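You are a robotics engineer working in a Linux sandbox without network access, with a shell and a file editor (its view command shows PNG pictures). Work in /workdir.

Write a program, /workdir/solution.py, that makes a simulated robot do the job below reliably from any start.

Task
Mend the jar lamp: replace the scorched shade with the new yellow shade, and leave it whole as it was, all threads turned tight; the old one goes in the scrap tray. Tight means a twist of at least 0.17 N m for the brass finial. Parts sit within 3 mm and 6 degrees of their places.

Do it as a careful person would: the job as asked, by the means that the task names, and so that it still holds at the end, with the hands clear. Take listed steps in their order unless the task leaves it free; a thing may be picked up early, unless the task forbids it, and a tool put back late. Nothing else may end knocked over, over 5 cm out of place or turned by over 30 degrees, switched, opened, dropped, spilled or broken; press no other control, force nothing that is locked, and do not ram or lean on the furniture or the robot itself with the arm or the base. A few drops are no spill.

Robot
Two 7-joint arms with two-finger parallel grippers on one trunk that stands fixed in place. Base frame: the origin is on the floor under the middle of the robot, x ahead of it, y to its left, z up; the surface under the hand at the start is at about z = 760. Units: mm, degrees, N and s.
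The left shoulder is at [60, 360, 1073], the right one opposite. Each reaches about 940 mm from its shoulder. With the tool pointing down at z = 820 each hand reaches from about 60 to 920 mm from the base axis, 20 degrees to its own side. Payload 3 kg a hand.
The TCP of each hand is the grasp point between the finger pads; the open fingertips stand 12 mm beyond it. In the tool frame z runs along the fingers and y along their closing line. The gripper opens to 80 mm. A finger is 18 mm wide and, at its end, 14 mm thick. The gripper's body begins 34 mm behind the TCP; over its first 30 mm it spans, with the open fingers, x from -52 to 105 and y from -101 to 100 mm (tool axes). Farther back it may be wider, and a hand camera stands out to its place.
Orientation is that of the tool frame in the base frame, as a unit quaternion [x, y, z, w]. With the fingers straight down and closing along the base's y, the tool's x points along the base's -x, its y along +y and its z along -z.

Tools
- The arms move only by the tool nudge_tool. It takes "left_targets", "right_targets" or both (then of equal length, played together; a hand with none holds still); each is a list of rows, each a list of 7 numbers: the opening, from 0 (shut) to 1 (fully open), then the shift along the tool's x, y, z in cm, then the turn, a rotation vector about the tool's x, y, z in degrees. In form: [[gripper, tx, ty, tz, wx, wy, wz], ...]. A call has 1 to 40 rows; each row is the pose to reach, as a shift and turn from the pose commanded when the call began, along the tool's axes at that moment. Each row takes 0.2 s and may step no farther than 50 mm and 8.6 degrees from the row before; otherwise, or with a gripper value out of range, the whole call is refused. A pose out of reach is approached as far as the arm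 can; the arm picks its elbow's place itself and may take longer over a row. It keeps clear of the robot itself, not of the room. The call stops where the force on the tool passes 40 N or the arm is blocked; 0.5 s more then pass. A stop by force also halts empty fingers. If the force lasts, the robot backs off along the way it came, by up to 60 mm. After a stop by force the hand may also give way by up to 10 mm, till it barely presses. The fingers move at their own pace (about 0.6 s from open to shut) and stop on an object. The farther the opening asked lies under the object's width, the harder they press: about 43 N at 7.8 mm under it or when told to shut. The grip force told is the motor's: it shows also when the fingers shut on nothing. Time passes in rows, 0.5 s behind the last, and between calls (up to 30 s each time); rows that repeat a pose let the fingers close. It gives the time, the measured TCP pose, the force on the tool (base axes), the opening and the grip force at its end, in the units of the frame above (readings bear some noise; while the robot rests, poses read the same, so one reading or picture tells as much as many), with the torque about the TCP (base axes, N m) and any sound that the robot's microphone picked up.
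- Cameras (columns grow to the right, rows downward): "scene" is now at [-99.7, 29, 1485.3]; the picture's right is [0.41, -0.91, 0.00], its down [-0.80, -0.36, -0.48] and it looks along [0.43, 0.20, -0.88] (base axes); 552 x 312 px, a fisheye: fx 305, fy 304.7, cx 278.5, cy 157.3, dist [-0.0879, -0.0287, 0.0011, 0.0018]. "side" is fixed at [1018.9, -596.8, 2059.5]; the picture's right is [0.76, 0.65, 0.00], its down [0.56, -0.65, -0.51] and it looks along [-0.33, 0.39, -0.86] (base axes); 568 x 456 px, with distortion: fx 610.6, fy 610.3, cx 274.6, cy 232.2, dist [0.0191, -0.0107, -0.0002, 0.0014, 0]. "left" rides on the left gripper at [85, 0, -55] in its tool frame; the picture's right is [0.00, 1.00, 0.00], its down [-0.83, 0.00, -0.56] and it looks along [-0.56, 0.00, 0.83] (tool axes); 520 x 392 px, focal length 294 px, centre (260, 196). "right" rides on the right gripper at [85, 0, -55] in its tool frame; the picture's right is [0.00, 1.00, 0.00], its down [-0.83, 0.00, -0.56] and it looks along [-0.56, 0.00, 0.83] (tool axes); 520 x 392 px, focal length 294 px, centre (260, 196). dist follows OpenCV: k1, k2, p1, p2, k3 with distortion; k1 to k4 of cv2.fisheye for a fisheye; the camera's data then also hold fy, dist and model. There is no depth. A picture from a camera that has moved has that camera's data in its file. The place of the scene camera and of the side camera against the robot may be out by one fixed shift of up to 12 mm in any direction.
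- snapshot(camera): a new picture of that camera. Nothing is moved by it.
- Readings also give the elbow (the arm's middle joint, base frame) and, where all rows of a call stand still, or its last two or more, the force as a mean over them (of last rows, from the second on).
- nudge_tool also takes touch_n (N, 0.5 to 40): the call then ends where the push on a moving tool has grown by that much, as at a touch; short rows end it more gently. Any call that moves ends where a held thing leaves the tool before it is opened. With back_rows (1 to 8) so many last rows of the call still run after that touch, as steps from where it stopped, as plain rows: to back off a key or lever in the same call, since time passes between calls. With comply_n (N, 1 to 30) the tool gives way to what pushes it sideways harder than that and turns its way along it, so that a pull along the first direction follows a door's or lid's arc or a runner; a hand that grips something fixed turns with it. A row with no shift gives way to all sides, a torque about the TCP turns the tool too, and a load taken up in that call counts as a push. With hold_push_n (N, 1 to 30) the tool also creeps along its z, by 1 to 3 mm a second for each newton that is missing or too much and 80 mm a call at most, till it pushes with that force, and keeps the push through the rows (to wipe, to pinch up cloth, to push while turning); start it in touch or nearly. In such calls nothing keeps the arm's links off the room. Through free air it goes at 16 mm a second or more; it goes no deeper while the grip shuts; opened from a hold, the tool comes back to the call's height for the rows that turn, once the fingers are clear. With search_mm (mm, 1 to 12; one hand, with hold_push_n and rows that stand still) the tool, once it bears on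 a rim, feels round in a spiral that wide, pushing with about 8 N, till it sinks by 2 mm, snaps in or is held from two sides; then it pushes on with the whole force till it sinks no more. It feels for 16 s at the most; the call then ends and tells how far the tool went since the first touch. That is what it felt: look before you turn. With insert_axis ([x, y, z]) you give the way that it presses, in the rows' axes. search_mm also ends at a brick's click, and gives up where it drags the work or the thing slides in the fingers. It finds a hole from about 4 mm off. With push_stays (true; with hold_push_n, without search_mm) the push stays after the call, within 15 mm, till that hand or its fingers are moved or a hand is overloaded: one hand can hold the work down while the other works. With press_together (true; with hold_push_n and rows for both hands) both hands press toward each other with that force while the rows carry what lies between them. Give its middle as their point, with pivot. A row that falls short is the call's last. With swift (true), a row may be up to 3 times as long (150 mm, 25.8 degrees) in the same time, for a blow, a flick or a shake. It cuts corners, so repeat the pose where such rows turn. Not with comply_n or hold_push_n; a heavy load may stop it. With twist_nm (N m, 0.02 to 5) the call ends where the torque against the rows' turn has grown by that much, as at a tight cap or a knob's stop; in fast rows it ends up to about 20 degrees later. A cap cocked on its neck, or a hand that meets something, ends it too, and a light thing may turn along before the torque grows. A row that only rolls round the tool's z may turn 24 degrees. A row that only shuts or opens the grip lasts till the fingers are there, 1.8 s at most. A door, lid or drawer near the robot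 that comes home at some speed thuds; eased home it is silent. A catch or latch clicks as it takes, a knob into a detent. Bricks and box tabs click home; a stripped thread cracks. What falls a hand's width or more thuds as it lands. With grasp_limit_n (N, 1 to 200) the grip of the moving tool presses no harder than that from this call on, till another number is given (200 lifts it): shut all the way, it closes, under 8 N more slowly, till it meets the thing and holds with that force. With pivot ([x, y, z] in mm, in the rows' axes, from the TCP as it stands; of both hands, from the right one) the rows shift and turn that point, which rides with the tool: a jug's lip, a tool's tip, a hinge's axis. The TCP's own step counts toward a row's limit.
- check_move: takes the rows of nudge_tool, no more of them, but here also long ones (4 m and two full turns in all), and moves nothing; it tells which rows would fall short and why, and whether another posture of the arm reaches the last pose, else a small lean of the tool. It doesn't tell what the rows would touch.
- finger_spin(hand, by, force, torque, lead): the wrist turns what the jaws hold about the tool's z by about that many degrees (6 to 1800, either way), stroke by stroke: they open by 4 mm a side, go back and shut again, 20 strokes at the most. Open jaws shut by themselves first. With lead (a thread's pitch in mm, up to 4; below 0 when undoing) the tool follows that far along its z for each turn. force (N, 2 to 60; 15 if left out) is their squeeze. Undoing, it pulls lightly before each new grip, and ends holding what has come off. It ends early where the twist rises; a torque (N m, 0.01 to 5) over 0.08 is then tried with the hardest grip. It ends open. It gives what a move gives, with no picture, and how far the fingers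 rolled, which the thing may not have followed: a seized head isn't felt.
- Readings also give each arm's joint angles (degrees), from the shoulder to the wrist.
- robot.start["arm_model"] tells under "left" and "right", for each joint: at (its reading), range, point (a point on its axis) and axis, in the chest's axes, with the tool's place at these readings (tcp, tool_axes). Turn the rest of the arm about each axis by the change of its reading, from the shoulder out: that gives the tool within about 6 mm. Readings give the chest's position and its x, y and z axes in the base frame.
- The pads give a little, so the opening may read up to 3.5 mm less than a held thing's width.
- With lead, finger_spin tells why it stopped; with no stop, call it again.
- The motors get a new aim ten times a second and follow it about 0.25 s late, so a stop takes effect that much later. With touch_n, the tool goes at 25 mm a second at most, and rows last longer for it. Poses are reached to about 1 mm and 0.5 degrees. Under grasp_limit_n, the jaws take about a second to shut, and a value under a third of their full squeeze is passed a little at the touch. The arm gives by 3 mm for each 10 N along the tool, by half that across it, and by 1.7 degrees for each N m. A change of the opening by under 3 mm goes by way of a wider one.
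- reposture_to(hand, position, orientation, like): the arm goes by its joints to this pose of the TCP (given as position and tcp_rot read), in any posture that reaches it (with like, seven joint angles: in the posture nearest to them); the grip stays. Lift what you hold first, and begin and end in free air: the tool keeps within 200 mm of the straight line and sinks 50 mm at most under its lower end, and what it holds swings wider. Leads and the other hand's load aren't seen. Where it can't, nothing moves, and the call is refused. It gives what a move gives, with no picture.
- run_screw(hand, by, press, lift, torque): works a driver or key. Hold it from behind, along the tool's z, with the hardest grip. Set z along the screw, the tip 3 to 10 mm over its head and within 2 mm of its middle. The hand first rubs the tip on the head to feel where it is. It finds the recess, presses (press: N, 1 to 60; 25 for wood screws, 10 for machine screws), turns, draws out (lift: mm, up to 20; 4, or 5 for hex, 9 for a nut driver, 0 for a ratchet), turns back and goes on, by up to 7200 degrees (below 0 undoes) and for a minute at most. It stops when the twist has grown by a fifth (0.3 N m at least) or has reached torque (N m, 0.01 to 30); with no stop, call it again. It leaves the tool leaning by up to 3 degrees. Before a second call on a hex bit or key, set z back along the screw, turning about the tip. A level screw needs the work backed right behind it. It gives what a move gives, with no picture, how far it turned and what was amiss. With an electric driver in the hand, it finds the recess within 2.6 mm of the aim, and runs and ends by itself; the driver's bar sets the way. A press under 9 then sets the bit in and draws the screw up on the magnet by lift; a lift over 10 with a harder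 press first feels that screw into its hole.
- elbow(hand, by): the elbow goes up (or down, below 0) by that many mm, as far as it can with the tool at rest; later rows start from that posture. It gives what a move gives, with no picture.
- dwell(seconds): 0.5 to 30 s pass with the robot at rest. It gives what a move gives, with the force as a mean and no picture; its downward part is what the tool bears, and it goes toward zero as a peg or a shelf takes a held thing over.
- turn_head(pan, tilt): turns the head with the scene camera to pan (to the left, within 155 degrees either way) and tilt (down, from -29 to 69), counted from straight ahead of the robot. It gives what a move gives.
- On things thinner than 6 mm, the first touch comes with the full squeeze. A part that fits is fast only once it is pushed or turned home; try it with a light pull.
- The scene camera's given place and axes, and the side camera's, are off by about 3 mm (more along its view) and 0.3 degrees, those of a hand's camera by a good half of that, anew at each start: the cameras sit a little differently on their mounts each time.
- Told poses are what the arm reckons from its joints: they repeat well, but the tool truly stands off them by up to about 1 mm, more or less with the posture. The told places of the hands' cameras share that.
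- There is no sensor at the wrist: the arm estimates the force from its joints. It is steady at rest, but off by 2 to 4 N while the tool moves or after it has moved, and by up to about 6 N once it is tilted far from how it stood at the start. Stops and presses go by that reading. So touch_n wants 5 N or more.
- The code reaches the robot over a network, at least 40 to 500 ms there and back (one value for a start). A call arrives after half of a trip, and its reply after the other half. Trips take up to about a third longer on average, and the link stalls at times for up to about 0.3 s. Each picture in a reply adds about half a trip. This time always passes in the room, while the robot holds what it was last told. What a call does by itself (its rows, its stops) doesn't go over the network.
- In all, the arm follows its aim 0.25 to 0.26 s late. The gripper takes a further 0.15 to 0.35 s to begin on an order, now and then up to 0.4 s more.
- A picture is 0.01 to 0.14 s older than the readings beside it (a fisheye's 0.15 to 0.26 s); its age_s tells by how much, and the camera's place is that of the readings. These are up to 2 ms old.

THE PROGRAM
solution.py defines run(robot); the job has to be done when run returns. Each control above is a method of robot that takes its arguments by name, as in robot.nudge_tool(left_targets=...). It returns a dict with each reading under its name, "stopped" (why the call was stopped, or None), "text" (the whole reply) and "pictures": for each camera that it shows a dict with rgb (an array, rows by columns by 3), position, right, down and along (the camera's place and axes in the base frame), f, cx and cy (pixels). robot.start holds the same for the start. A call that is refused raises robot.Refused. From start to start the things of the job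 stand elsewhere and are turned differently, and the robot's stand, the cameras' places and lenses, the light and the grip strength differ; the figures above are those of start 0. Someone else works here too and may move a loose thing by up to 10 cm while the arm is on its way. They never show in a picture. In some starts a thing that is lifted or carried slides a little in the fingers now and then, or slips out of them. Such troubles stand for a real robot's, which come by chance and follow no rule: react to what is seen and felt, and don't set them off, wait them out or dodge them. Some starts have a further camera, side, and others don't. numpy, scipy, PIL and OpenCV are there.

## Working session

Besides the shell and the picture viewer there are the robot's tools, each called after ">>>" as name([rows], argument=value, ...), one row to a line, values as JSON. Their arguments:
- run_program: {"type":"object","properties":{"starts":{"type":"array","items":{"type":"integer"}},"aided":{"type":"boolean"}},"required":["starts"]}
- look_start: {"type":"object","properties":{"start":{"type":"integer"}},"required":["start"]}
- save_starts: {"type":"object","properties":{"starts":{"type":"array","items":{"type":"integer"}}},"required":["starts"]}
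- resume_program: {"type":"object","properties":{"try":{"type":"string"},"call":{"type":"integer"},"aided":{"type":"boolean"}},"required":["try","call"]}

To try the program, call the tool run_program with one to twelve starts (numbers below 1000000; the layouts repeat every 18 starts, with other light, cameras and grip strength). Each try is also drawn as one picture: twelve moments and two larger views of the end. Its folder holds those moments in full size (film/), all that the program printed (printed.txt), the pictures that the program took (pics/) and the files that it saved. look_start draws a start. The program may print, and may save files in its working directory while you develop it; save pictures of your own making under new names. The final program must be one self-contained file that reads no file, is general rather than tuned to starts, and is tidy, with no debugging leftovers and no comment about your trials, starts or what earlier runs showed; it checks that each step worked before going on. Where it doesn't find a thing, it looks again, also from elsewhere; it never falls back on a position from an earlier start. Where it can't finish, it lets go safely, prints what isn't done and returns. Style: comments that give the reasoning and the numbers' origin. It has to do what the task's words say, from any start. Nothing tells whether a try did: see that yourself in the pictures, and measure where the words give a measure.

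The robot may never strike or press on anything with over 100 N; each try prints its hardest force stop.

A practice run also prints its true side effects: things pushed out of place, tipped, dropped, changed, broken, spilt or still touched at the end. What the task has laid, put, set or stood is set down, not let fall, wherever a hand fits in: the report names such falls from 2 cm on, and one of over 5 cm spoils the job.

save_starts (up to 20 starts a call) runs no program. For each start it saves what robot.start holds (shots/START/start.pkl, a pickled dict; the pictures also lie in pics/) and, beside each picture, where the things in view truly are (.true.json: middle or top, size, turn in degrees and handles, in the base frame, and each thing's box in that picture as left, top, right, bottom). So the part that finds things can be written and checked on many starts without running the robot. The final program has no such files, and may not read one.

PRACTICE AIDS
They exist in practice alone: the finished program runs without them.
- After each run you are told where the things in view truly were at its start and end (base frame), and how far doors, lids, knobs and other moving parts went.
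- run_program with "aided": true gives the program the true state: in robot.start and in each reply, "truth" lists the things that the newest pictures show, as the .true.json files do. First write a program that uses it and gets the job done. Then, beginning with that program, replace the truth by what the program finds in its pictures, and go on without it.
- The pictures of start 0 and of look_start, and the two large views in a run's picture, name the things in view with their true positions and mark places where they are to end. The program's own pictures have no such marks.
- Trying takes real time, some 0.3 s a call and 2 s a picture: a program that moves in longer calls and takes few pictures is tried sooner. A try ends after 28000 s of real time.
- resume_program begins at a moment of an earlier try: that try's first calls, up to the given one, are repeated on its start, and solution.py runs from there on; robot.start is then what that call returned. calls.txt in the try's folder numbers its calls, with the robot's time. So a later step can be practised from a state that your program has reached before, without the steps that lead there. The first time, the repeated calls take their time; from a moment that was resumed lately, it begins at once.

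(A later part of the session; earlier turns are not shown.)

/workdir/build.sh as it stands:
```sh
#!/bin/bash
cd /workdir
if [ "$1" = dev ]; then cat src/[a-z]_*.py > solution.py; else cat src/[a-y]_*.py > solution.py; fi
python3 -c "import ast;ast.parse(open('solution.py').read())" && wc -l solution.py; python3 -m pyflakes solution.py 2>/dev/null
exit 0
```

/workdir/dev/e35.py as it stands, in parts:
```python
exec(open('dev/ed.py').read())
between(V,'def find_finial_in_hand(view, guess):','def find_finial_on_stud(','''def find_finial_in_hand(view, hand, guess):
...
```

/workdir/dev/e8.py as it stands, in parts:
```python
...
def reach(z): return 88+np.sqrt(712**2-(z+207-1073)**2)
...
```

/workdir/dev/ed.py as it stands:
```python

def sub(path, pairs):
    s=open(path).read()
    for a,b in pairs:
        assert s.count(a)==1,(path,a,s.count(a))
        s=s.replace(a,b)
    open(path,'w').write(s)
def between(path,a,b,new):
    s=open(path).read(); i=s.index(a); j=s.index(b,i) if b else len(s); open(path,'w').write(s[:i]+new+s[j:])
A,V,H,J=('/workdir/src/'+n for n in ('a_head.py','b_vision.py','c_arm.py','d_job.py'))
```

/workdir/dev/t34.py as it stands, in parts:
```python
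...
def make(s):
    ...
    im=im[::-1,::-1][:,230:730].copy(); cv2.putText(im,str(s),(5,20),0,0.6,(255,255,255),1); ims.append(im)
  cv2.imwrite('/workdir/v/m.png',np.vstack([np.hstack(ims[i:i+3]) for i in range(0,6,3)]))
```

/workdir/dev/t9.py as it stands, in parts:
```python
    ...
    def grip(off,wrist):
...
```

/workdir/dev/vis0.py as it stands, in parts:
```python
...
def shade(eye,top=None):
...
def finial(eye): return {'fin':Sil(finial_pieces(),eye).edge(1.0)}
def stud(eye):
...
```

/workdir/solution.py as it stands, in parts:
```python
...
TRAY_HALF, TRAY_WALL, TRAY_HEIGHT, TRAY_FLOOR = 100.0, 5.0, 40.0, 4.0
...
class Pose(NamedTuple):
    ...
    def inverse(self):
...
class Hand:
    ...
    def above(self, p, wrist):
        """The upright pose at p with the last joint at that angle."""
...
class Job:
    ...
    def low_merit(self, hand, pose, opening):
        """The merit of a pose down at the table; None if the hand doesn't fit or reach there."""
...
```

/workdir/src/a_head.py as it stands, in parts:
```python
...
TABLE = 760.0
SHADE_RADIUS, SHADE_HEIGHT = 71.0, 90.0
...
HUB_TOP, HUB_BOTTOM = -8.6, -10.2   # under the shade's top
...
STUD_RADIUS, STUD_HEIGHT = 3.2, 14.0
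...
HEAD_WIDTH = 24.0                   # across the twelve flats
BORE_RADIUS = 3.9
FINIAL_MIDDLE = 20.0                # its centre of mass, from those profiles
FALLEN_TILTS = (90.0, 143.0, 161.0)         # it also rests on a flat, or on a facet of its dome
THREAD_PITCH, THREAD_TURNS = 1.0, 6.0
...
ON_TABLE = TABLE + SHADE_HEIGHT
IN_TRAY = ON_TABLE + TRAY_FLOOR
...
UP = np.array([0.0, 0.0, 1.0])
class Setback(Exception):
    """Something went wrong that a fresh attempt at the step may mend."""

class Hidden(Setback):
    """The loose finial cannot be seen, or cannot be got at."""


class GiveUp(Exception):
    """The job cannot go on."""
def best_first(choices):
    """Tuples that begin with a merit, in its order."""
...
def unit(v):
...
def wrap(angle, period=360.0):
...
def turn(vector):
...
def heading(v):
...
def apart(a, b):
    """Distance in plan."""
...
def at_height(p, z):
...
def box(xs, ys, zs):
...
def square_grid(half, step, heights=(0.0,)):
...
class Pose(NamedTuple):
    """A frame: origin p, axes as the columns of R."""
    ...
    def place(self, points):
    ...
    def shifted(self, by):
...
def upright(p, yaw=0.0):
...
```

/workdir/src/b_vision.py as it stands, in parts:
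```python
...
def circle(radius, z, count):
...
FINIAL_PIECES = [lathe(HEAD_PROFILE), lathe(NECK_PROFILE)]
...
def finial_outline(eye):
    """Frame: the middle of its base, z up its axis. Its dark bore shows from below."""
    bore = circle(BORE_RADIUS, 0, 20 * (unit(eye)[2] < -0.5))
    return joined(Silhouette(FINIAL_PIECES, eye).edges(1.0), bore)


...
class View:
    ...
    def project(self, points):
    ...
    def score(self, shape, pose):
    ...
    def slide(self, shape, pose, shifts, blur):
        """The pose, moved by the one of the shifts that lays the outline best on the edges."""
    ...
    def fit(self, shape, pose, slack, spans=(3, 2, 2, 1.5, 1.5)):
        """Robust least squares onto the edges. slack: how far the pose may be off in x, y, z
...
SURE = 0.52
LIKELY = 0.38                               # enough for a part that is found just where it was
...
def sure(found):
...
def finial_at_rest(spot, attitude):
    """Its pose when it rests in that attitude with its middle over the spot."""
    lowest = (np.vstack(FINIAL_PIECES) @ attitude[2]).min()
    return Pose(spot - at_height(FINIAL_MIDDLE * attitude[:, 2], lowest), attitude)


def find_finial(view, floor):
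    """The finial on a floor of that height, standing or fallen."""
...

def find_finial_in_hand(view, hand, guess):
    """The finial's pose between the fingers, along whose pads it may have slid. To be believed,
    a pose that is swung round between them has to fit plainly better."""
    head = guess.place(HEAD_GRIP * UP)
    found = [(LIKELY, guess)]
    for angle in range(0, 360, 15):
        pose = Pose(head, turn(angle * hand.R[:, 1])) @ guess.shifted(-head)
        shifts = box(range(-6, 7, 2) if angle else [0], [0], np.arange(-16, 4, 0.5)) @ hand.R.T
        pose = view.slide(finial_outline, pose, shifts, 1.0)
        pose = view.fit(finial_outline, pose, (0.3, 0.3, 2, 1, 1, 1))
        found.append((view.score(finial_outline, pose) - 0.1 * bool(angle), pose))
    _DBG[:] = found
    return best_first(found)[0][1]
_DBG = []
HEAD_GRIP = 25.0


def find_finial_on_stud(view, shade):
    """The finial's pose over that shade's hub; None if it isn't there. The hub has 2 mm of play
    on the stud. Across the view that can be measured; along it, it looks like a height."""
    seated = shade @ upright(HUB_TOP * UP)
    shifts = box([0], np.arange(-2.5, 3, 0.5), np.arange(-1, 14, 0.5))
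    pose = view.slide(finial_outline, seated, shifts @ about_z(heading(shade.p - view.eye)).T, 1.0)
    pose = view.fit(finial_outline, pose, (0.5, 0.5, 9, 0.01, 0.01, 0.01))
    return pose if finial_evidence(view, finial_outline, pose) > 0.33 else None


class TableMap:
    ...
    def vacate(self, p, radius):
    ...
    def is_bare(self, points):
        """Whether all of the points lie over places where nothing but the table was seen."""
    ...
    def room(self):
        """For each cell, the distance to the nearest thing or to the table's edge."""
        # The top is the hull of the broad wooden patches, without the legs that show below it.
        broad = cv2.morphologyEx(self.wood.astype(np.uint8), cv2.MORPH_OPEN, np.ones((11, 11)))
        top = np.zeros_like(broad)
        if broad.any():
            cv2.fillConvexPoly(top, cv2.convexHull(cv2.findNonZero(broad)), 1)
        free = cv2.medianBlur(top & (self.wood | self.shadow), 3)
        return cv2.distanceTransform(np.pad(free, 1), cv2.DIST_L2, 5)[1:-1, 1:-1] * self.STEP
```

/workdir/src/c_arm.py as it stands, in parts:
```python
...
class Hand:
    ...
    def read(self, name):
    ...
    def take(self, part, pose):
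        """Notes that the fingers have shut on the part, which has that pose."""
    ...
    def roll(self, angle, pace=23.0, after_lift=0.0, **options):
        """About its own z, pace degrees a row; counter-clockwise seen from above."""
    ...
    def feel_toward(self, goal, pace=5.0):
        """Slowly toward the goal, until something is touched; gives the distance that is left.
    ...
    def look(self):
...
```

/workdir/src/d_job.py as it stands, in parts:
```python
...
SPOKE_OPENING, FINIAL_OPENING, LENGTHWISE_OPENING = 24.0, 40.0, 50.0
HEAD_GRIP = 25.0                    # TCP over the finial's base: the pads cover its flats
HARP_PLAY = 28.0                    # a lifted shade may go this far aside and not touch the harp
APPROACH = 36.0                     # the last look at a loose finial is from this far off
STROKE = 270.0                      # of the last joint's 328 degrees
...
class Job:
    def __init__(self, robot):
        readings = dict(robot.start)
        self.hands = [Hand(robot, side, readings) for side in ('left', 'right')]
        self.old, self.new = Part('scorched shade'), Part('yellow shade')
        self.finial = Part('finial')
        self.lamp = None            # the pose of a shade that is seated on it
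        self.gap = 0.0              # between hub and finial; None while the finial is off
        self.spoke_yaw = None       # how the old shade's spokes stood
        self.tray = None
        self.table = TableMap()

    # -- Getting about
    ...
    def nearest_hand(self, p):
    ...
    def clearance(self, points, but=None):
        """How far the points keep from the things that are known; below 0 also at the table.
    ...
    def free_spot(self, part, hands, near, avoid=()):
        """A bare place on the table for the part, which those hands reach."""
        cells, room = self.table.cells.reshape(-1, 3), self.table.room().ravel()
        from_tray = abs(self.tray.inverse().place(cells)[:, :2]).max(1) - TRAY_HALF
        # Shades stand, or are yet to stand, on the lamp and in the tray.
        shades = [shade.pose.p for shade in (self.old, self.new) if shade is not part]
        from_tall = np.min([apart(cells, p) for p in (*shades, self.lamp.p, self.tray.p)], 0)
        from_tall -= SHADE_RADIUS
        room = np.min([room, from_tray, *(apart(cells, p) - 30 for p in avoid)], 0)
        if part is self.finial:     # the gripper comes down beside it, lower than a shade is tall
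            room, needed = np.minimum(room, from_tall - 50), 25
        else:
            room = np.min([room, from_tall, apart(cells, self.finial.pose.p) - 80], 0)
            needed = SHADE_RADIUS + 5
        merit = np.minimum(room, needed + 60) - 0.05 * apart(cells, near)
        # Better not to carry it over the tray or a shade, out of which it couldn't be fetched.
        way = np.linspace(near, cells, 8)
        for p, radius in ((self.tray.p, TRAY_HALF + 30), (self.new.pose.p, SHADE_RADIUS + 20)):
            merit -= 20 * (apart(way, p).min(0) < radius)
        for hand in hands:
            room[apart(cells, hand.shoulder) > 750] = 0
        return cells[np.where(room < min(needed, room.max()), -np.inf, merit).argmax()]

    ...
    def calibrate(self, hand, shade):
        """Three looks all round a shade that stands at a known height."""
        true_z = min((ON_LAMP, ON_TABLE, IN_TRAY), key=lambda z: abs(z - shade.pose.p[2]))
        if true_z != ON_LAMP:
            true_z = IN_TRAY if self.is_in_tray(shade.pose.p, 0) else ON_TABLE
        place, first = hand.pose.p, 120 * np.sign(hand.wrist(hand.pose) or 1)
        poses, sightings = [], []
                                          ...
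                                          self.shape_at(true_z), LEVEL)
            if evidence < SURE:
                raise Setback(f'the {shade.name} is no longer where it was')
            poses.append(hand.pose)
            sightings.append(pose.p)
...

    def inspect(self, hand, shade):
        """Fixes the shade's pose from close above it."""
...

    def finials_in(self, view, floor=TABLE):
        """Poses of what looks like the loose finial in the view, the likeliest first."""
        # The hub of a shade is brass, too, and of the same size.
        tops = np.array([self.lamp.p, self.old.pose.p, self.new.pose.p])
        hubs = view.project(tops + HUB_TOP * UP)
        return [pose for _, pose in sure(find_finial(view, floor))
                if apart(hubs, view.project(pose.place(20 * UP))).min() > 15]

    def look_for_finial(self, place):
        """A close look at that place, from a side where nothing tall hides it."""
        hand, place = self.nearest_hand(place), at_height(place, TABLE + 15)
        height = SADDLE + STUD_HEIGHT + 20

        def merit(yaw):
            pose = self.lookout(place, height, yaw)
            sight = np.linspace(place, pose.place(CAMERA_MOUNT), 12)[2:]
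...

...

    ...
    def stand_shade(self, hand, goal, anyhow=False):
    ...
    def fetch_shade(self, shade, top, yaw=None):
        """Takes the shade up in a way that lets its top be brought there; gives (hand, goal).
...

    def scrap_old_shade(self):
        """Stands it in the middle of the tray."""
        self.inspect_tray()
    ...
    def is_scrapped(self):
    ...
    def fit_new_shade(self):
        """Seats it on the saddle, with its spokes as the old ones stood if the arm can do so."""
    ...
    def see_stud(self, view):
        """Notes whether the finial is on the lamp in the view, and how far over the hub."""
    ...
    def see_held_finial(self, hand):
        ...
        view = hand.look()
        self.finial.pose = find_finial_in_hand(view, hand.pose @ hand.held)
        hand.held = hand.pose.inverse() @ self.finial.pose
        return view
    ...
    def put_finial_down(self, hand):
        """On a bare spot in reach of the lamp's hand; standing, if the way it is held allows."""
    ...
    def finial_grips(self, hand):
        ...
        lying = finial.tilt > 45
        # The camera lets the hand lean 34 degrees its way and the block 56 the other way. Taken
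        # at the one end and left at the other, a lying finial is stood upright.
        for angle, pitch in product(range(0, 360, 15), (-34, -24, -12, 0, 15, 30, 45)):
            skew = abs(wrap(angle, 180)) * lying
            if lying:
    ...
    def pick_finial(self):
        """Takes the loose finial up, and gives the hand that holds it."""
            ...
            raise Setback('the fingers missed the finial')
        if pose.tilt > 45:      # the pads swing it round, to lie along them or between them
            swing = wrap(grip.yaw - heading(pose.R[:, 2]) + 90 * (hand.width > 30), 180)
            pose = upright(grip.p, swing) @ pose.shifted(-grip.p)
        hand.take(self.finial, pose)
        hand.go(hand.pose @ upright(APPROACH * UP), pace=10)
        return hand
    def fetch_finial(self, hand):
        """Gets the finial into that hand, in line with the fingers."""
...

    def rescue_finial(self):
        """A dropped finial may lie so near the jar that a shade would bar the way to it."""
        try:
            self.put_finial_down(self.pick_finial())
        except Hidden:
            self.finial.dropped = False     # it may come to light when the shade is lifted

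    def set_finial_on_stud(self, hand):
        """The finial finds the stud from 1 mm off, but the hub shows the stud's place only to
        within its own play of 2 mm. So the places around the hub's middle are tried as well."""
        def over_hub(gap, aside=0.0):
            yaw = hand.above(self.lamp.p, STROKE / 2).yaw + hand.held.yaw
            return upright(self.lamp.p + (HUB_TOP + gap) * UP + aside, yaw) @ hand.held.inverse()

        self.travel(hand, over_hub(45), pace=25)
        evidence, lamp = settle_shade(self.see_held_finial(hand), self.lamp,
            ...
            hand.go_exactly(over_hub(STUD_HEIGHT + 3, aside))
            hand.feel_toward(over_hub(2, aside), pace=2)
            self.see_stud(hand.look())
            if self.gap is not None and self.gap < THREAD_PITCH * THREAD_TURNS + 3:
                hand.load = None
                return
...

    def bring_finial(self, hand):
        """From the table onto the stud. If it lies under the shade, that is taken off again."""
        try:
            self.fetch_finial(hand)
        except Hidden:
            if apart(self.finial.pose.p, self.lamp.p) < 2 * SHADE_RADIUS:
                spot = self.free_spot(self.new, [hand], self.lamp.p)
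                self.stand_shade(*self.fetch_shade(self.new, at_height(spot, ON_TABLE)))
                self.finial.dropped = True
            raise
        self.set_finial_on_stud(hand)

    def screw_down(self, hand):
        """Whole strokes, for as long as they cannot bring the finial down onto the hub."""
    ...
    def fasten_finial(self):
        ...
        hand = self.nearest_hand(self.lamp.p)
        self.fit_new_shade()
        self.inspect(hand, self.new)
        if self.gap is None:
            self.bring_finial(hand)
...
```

```bash
cd /workdir && cat > dev/e36.py <<'EOF'
exec(open('dev/ed.py').read())
between(V,'def find_finial_in_hand(view, hand, guess):','def find_finial_on_stud(','''def find_finial_in_hand(view, hand, guess):
    """The finial's pose between the fingers, along whose pads it may have slid. To be believed,
    a pose that is swung round between them has to fit plainly better."""
    head = guess.place(HEAD_GRIP * UP)
    found = [(LIKELY, guess)]
    for angle in range(0, 360, 15):
        pose = Pose(head, turn(angle * hand.R[:, 1])) @ guess.shifted(-head)
        shifts = box(range(-6, 7, 2) if angle else [0], [0], np.arange(-16, 4, 0.5)) @ hand.R.T
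        pose = view.slide(finial_outline, pose, shifts, 1.0)
        pose = view.fit(finial_outline, pose, (0.3, 0.3, 2, 1, 1, 1))
        found.append((view.score(finial_outline, pose) - 0.1 * bool(angle), pose))
    return best_first(found)[0][1]


''')
sub(V,[("(unit(eye)[2] < -0.5)","(unit(eye)[2] < -0.3)"),
('''        """For each cell, the distance to the nearest thing or to the table's edge."""
''','''        """For each cell, the distance to the nearest thing or edge, and that to the edge alone."""
'''),
("""        return cv2.distanceTransform(np.pad(free, 1), cv2.DIST_L2, 5)[1:-1, 1:-1] * self.STEP
""","""        return [cv2.distanceTransform(np.pad(area, 1), cv2.DIST_L2, 5)[1:-1, 1:-1].ravel()
                * self.STEP for area in (free, top)]
""")])
sub(A,[("""BORE_RADIUS = 3.9
""","""HEAD_GRIP = 25.0                    # TCP over the finial's base: the pads cover its flats
BORE_RADIUS = 3.9
"""),
("""class Hidden(Setback):
    \"\"\"The loose finial cannot be seen, or cannot be got at.\"\"\"
""","""class Hidden(Setback):
    \"\"\"The loose finial cannot be seen, or cannot be got at.\"\"\"
""")])
sub(J,[("""HEAD_GRIP = 25.0                    # TCP over the finial's base: the pads cover its flats
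""",""),
("""        cells, room = self.table.cells.reshape(-1, 3), self.table.room().ravel()
""","""        cells, (room, from_edge) = self.table.cells.reshape(-1, 3), self.table.room()
"""),
("""        merit = np.minimum(room, needed + 60) - 0.05 * apart(cells, near)
""","""        # A round thing belongs well away from the edge, over which it could roll.
        merit = (np.minimum(room, needed + 60) + np.minimum(from_edge, 180) / 2
                 - apart(cells, near) / 20)
"""),
("""        self.finial.pose = find_finial_in_hand(view, hand.pose @ hand.held)
""","""        self.finial.pose = find_finial_in_hand(view, hand.pose, hand.pose @ hand.held)
"""),
("""            lowest = (np.vstack(FINIAL_PIECES) @ attitude[2]).min()
            rest = Pose(spot - at_height(HEAD_GRIP * attitude[:, 2], lowest), attitude)
""","""            rest = finial_at_rest(spot, attitude)
"""),
("""        if pose.tilt > 45:      # the pads swing it round, to lie along them or between them
            swing = wrap(grip.yaw - heading(pose.R[:, 2]) + 90 * (hand.width > 30), 180)
            pose = upright(grip.p, swing) @ pose.shifted(-grip.p)
        hand.take(self.finial, pose)
""","""        # The pads swing it round, to lie along them or, if they stay far apart, between them.
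        axis, across = pose.R[:, 2], pose.R[:, 2] @ grip.R[:, 1] * grip.R[:, 1]
        swing = Rotation.align_vectors([across if hand.width > 30 else axis - across], [axis])[0]
        hand.take(self.finial, Pose(grip.p, swing.as_matrix()) @ pose.shifted(-grip.p))
"""),
("""        # The camera lets the hand lean 34 degrees its way and the block 56 the other way. Taken
        # at the one end and left at the other, a lying finial is stood upright.
""","""        # The camera lets the hand lean 34 degrees its way and the block 56 the other way. Taken
        # at the one end and left at the other, a lying finial is stood upright, and one that rests
        # on its dome is laid on its side.
"""),
("""        if evidence < SURE:
            raise Setback('the lamp is not where it was')
""","""        if hand.held.tilt > 10:
            raise Setback('the finial is askew in the fingers')
        if evidence < SURE:
            raise Setback('the lamp is not where it was')
"""),
("""            hand.feel_toward(over_hub(2, aside), pace=2)
            self.see_stud(hand.look())
            if self.gap is not None and self.gap < THREAD_PITCH * THREAD_TURNS + 3:
""","""            sunk = hand.feel_toward(over_hub(2, aside), pace=2) < STUD_HEIGHT - 5
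            self.see_stud(hand.look())
            if sunk and self.gap is not None and self.gap < THREAD_PITCH * THREAD_TURNS + 3:
"""),
("""        within its own play of 2 mm. So the places around the hub's middle are tried as well.\"\"\"
""","""        within its own play of 2 mm. So the places around the hub's middle are tried as well.
        It is let go of only when it is both felt and seen to have sunk to the thread.\"\"\"
"""),
("""        self.tray = None
""","""        self.tray = None
        self.lost = None            # why the finial is past rescue, once it is
"""),
("""        self.fit_new_shade()
        self.inspect(hand, self.new)
""","""        if not self.is_scrapped():          # a rescue of the finial may have undone either step
            self.scrap_old_shade()
        self.fit_new_shade()
        if self.lost:
            raise GiveUp(self.lost)
        self.inspect(hand, self.new)
"""),
])
between(J,'    def finials_in(self, view, floor=TABLE):','    def look_for_finial(','''    def finials_in(self, view, floor=TABLE):
        """Poses of what looks like the loose finial in the view, the likeliest first. Its flanks
        mirror the table, so less evidence will do in plain sight where the table used to be bare."""
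        tops = np.array([self.lamp.p, self.old.pose.p, self.new.pose.p])
        hubs = view.project(tops + HUB_TOP * UP)        # they are brass too, and of its size
        found = []
        for evidence, pose in find_finial(view, floor):
            middle = pose.place(FINIAL_MIDDLE * UP)
            plain = (self.table.is_bare(middle + square_grid(10, 5))
                     and self.clearance(np.linspace(middle, view.eye, 50)) > 0)
            if apart(hubs, view.project(middle)).min() > 15:
                found.append((evidence + 0.1 * plain, pose))
        return [pose for _, pose in sure(found)]

''')
between(J,'    def rescue_finial(self):','    def set_finial_on_stud(','''    def rescue_finial(self):
        """Brings a fallen finial to a free spot. While it can't be seen or got at, the shades
        near it are stood elsewhere, the nearest first."""
        shades = sorted((self.old, self.new), key=lambda s: apart(s.pose.p, self.finial.pose.p))
        while not self.lost:
            try:
                return self.put_finial_down(self.pick_finial())
            except Hidden as trouble:
                # The gripper is 200 mm wide, so a shade is in its way from far off.
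                if shades and apart(shades[0].pose.p, self.finial.pose.p) < 200 + SHADE_RADIUS:
                    self.set_aside(shades.pop(0))
                else:
                    self.lost = trouble

''')
between(J,'    def bring_finial(self, hand):','    def screw_down(','''    def bring_finial(self, hand):
        """From the table onto the stud."""
        try:
            self.fetch_finial(hand)
        except Hidden:
            self.rescue_finial()
            raise
        self.set_finial_on_stud(hand)

''')
sub(J,[("""    def scrap_old_shade(self):
""","""    def set_aside(self, shade):
        spot = self.free_spot(shade, [self.nearest_hand(shade.pose.p)], shade.pose.p)
        self.stand_shade(*self.fetch_shade(shade, at_height(spot, ON_TABLE)))

    def scrap_old_shade(self):
""")])
EOF
python3 dev/e36.py && ./build.sh dev && cat > dev/t41.py <<'EOF'
__name__='x'
exec(open('/workdir/dev/t34.py').read())
ims=[]
for s in range(306,318):
    job=make(s); T=job.table; hand=job.nearest_hand(job.lamp.p)
    p=job.free_spot(job.finial,[hand],job.lamp.p)
    room,edge=[a.reshape(T.wood.shape) for a in T.room()]; i,j=int((p[0]-250)/5),int((p[1]+800)/5)
    im=np.zeros(T.wood.shape+(3,),np.uint8); im[T.shadow]=(60,60,60); im[T.wood]=(40,90,150)
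    c=lambda p:(int((p[1]+800)/5),int((p[0]-250)/5))
    cv2.circle(im,c(p),2,(255,0,255),-1); cv2.circle(im,c(job.lamp.p),14,(255,255,0),1); cv2.circle(im,c(job.new.pose.p),14,(0,255,255),1)
    # where the shades would be set aside
    job.finial.pose=upright(job.lamp.p+[0,-110,-175]); T.vacate(job.new.pose.p,71); job.new.pose=job.lamp; job.old.pose=upright(at_height(job.tray.p,IN_TRAY))
    q=job.free_spot(job.new,[hand],job.lamp.p); cv2.circle(im,c(q),14,(0,255,0),1); job.new.pose=upright(at_height(q,ON_TABLE))
    q=job.free_spot(job.old,[job.nearest_hand(job.tray.p)],job.tray.p); cv2.circle(im,c(q),14,(0,0,255),1)
    im=cv2.resize(im[::-1,::-1],None,fx=1.55,fy=1.55,interpolation=cv2.INTER_NEAREST); cv2.putText(im,f'{s} room {room[i,j]:.0f} edge {edge[i,j]:.0f}',(5,240),0,0.6,(255,255,255),1); ims.append(im)
cv2.imwrite('/workdir/v/m.png',np.vstack([np.hstack(ims[i:i+3]) for i in range(0,12,3)]))
EOF
python3 dev/t41.py
```

```text
1836 solution.py
```

View /workdir/v/m.png

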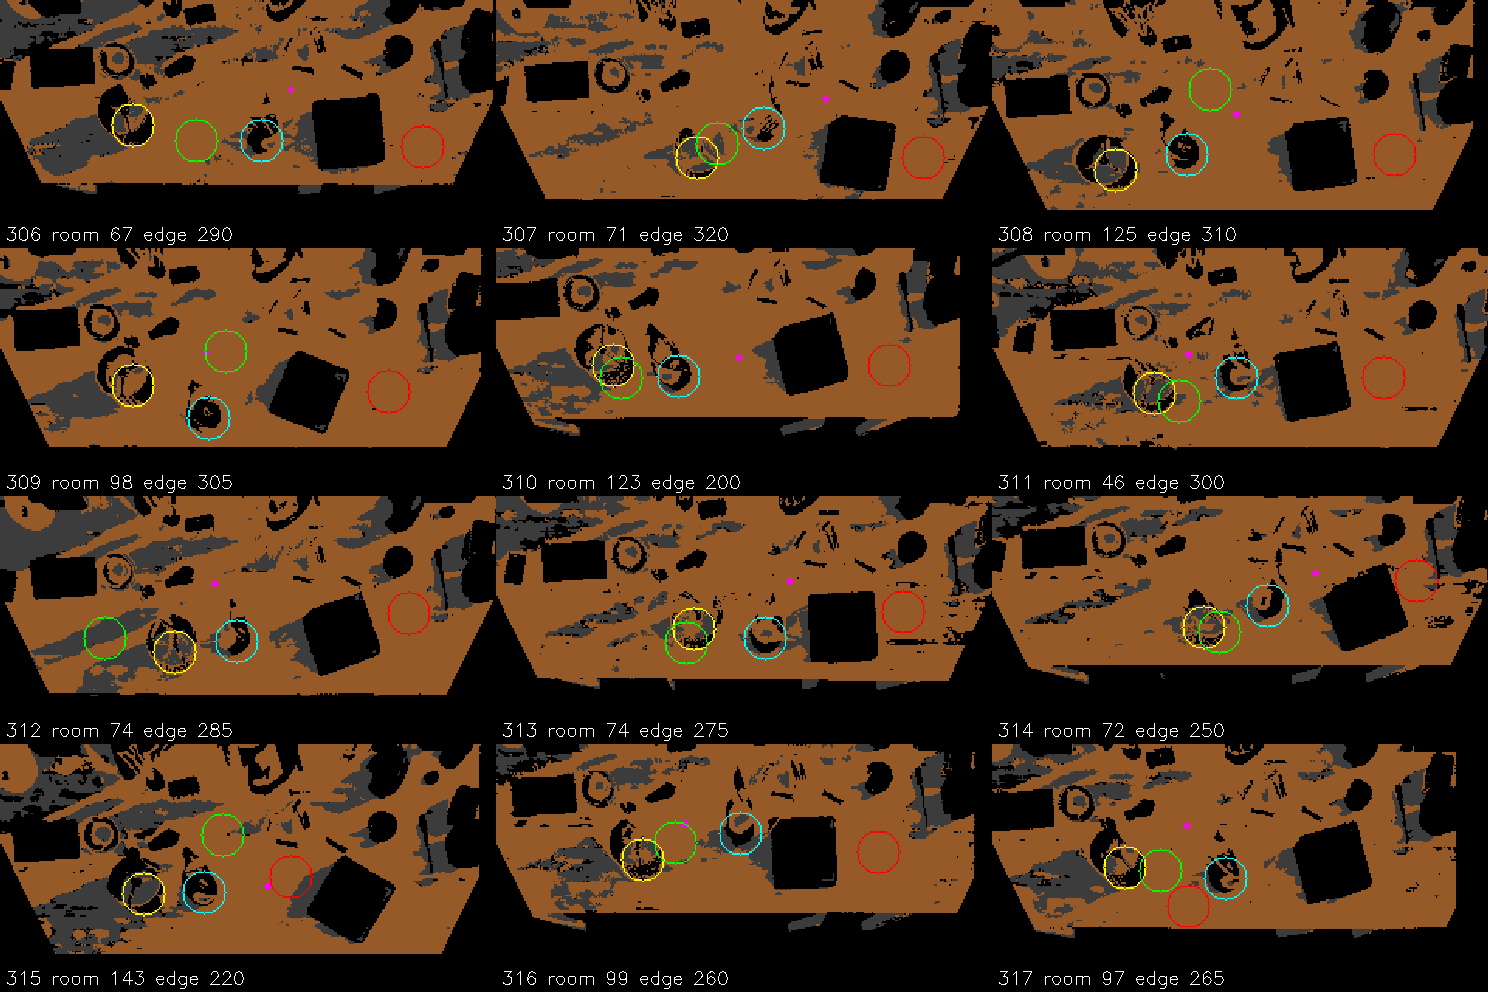

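```bash
cd /workdir && grep -n 'def free_spot' -A28 src/d_job.py && cat dev/fault.py
```

```text
107:    def free_spot(self, part, hands, near, avoid=()):
108-        """A bare place on the table for the part, which those hands reach."""
109-        cells, (room, from_edge) = self.table.cells.reshape(-1, 3), self.table.room()
110-        from_tray = abs(self.tray.inverse().place(cells)[:, :2]).max(1) - TRAY_HALF
111-        # Shades stand, or are yet to stand, on the lamp and in the tray.
112-        shades = [shade.pose.p for shade in (self.old, self.new) if shade is not part]
113-        from_tall = np.min([apart(cells, p) for p in (*shades, self.lamp.p, self.tray.p)], 0)
114-        from_tall -= SHADE_RADIUS
115-        room = np.min([room, from_tray, *(apart(cells, p) - 30 for p in avoid)], 0)
116-        if part is self.finial:     # the gripper comes down beside it, lower than a shade is tall
117-            room, needed = np.minimum(room, from_tall - 50), 25
118-        else:
119-            room = np.min([room, from_tall, apart(cells, self.finial.pose.p) - 80], 0)
120-            needed = SHADE_RADIUS + 5
121-        # A round thing belongs well away from the edge, over which it could roll.
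122-        merit = (np.minimum(room, needed + 60) + np.minimum(from_edge, 180) / 2
123-                 - apart(cells, near) / 20)
124-        # Better not to carry it over the tray or a shade, out of which it couldn't be fetched.
125-        way = np.linspace(near, cells, 8)
126-        for p, radius in ((self.tray.p, TRAY_HALF + 30), (self.new.pose.p, SHADE_RADIUS + 20)):
127-            merit -= 20 * (apart(way, p).min(0) < radius)
128-        for hand in hands:
129-            room[apart(cells, hand.shoulder) > 750] = 0
130-        return cells[np.where(room < min(needed, room.max()), -np.inf, merit).argmax()]
131-
132-    # -- Finding things
133-
134-    def survey(self):
135-        """Finds the shade on the lamp, the yellowest shade on the table, and the tray."""

# fault injection (practice only): FAULTS(rng) -> {(part name, carry number, nudge number): (share of the rows, kick in mm)}
_call = Hand.call; _F = {'carry': {}, 'k': 0, 'last': None}
def _fcall(self, control, **arguments):
    if 'plan' not in _F:
        _F['rng'] = np.random.default_rng(int(np.asarray(self.robot.start['pictures']['left']['rgb'], int).sum()))
        _F['plan'] = FAULTS(_F['rng']); print('faults', _F['plan'])
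    _F.setdefault('hands', set()).add(self)
    if all(h.load is None for h in _F['hands']): _F['last'] = None
    key = self.side + '_targets'
    if self.load is not None and key in arguments:
        if _F['last'] is not self.load:
            _F['last'] = self.load; _F['k'] = 0; _F['carry'][self.load.name] = _F['carry'].get(self.load.name, 0) + 1
        _F['k'] += 1
        fault = _F['plan'].get((self.load.name, _F['carry'][self.load.name], _F['k']))
        if fault:
            rows = [list(r) for r in arguments[key]]; j = min(int(fault[0] * len(rows)), len(rows) - 1)
            a = _F['rng'].uniform(0, 6.283); kick = np.array([np.cos(a), np.sin(a)]) * fault[1] / 10
            rows = (rows + [list(rows[-1]) for _ in range(3)])[:j + 4]
            for i, r in enumerate(rows[j:]):
                r[0] = (self.width + 20) / 80
                r[1] += kick[0] * min(i, 2) / 2; r[2] += kick[1] * min(i, 2) / 2
            _log('FAULT', self.load.name, _r(self.pose.p), j, len(rows))
            self.robot.nudge_tool(**{key: rows})
            self.robot.dwell(seconds=1.0)
            self.robot.nudge_tool(**{key: [[0, 0, 0, 0, 0, 0, 0]]})
            return _call(self, self.robot.dwell, seconds=0.5)
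    return _call(self, control, **arguments)
Hand.call = _fcall
```

```bash
cd /workdir && cat > dev/e37.py <<'EOF'
exec(open('dev/ed.py').read())
between(J,'    def free_spot(self, part, hands, near, avoid=()):','    # -- Finding things','''    def free_spot(self, part, hands, near, avoid=()):
        """A bare place on the table for the part, which those hands reach."""
        cells, (bare, from_edge) = self.table.cells.reshape(-1, 3), self.table.room()
        from_tray = abs(self.tray.inverse().place(cells)[:, :2]).max(1) - TRAY_HALF
        # Shades stand, or are yet to stand, on the lamp and in the tray.
        shades = [shade.pose.p for shade in (self.old, self.new) if shade is not part]
        from_tall = np.min([apart(cells, p) for p in (*shades, self.lamp.p, self.tray.p)], 0)
        from_tall -= SHADE_RADIUS
        room = np.min([from_edge, from_tray, *(apart(cells, p) - 30 for p in avoid)], 0)
        if part is self.finial:     # the gripper comes down beside it, lower than a shade is tall
            room, needed = np.minimum(room, from_tall - 50), 25
        else:
            room = np.min([room, from_tall, apart(cells, self.finial.pose.p) - 80], 0)
            needed = SHADE_RADIUS + 5
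        in_reach = np.all([apart(cells, hand.shoulder) < 750 for hand in hands], 0)
        room = np.minimum(room, bare) * (room > needed) * in_reach
        if not room.any():
            raise Setback(f'there is no room on the table for the {part.name}')
        # A round thing belongs well away from the edge, over which it could roll.
        merit = (np.minimum(room, needed + 60) + np.minimum(from_edge, 180) / 2
                 - apart(cells, near) / 20)
        # Better not to carry it over the tray or a shade, out of which it couldn't be fetched.
        way = np.linspace(near, cells, 8)
        for p, radius in ((self.tray.p, TRAY_HALF + 30), (self.new.pose.p, SHADE_RADIUS + 20)):
            merit -= 20 * (apart(way, p).min(0) < radius)
        # Streaks in the wood pass for things, so the barest place will do if none is quite bare.
        return cells[np.where(room < min(needed, room.max()), -np.inf, merit).argmax()]

''')
EOF
python3 dev/e37.py; cat > dev/fault3.py <<'EOF'

# practice only: after it is first parked, the finial is turned onto its dome (TOPPLE(rng) -> bool)
_off = Job.take_finial_off
def _foff(self):
    _off(self)
    if _F.get('toppled') or self.finial.dropped or not TOPPLE(_F['rng']): return
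    _F['toppled'] = True; plan, _F['plan'] = _F['plan'], {}
    grips, rests = Job.finial_grips, Job.finial_rests
    for want, tilt in ((34, 90), (124, _F['rng'].uniform(140, 170))):
        def g(self, hand):
            for way in grips(self, hand):
                h = way[2].inverse() @ self.finial.pose
                if abs(way[2].tilt - 34) < 2 and abs(h.tilt - want) < 3 and abs(h.R[1, 2]) < 0.05: yield way
        def r(self, hand, spot):
            for wrist, pitch in product(range(-135, 136, 15), range(0, 61, 2)):
                rest = finial_at_rest(spot, hand.above(spot, wrist).R @ turn([0, pitch, 0]) @ hand.held.R)
                if abs(rest.tilt - tilt) < 3:
                    pose = rest @ hand.held.inverse(); m = self.low_merit(hand, pose, hand.width + 16)
                    if m is not None: yield m, hand, pose
        Job.finial_grips, Job.finial_rests = g, r
        try: self.put_finial_down(self.pick_finial())
        finally: Job.finial_grips, Job.finial_rests = grips, rests
    print('TOPPLED', _T.get('brass finial', {}).get('tilt')); _F['carry']['finial'] = 1; _F['plan'] = plan
Job.take_finial_off = _foff
def FAULTS(rng):
    plan = {('finial', c, 2): (rng.uniform(0, 0.7), rng.uniform(0, 6)) for c in (4, 6)}
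    plan[('finial', 8, 3)] = (rng.uniform(0, 1), 3)
    return plan
def TOPPLE(rng): return True
EOF
./build.sh dev && cat dev/fault.py dev/fault3.py >> solution.py
```

```text
1839 solution.py
```

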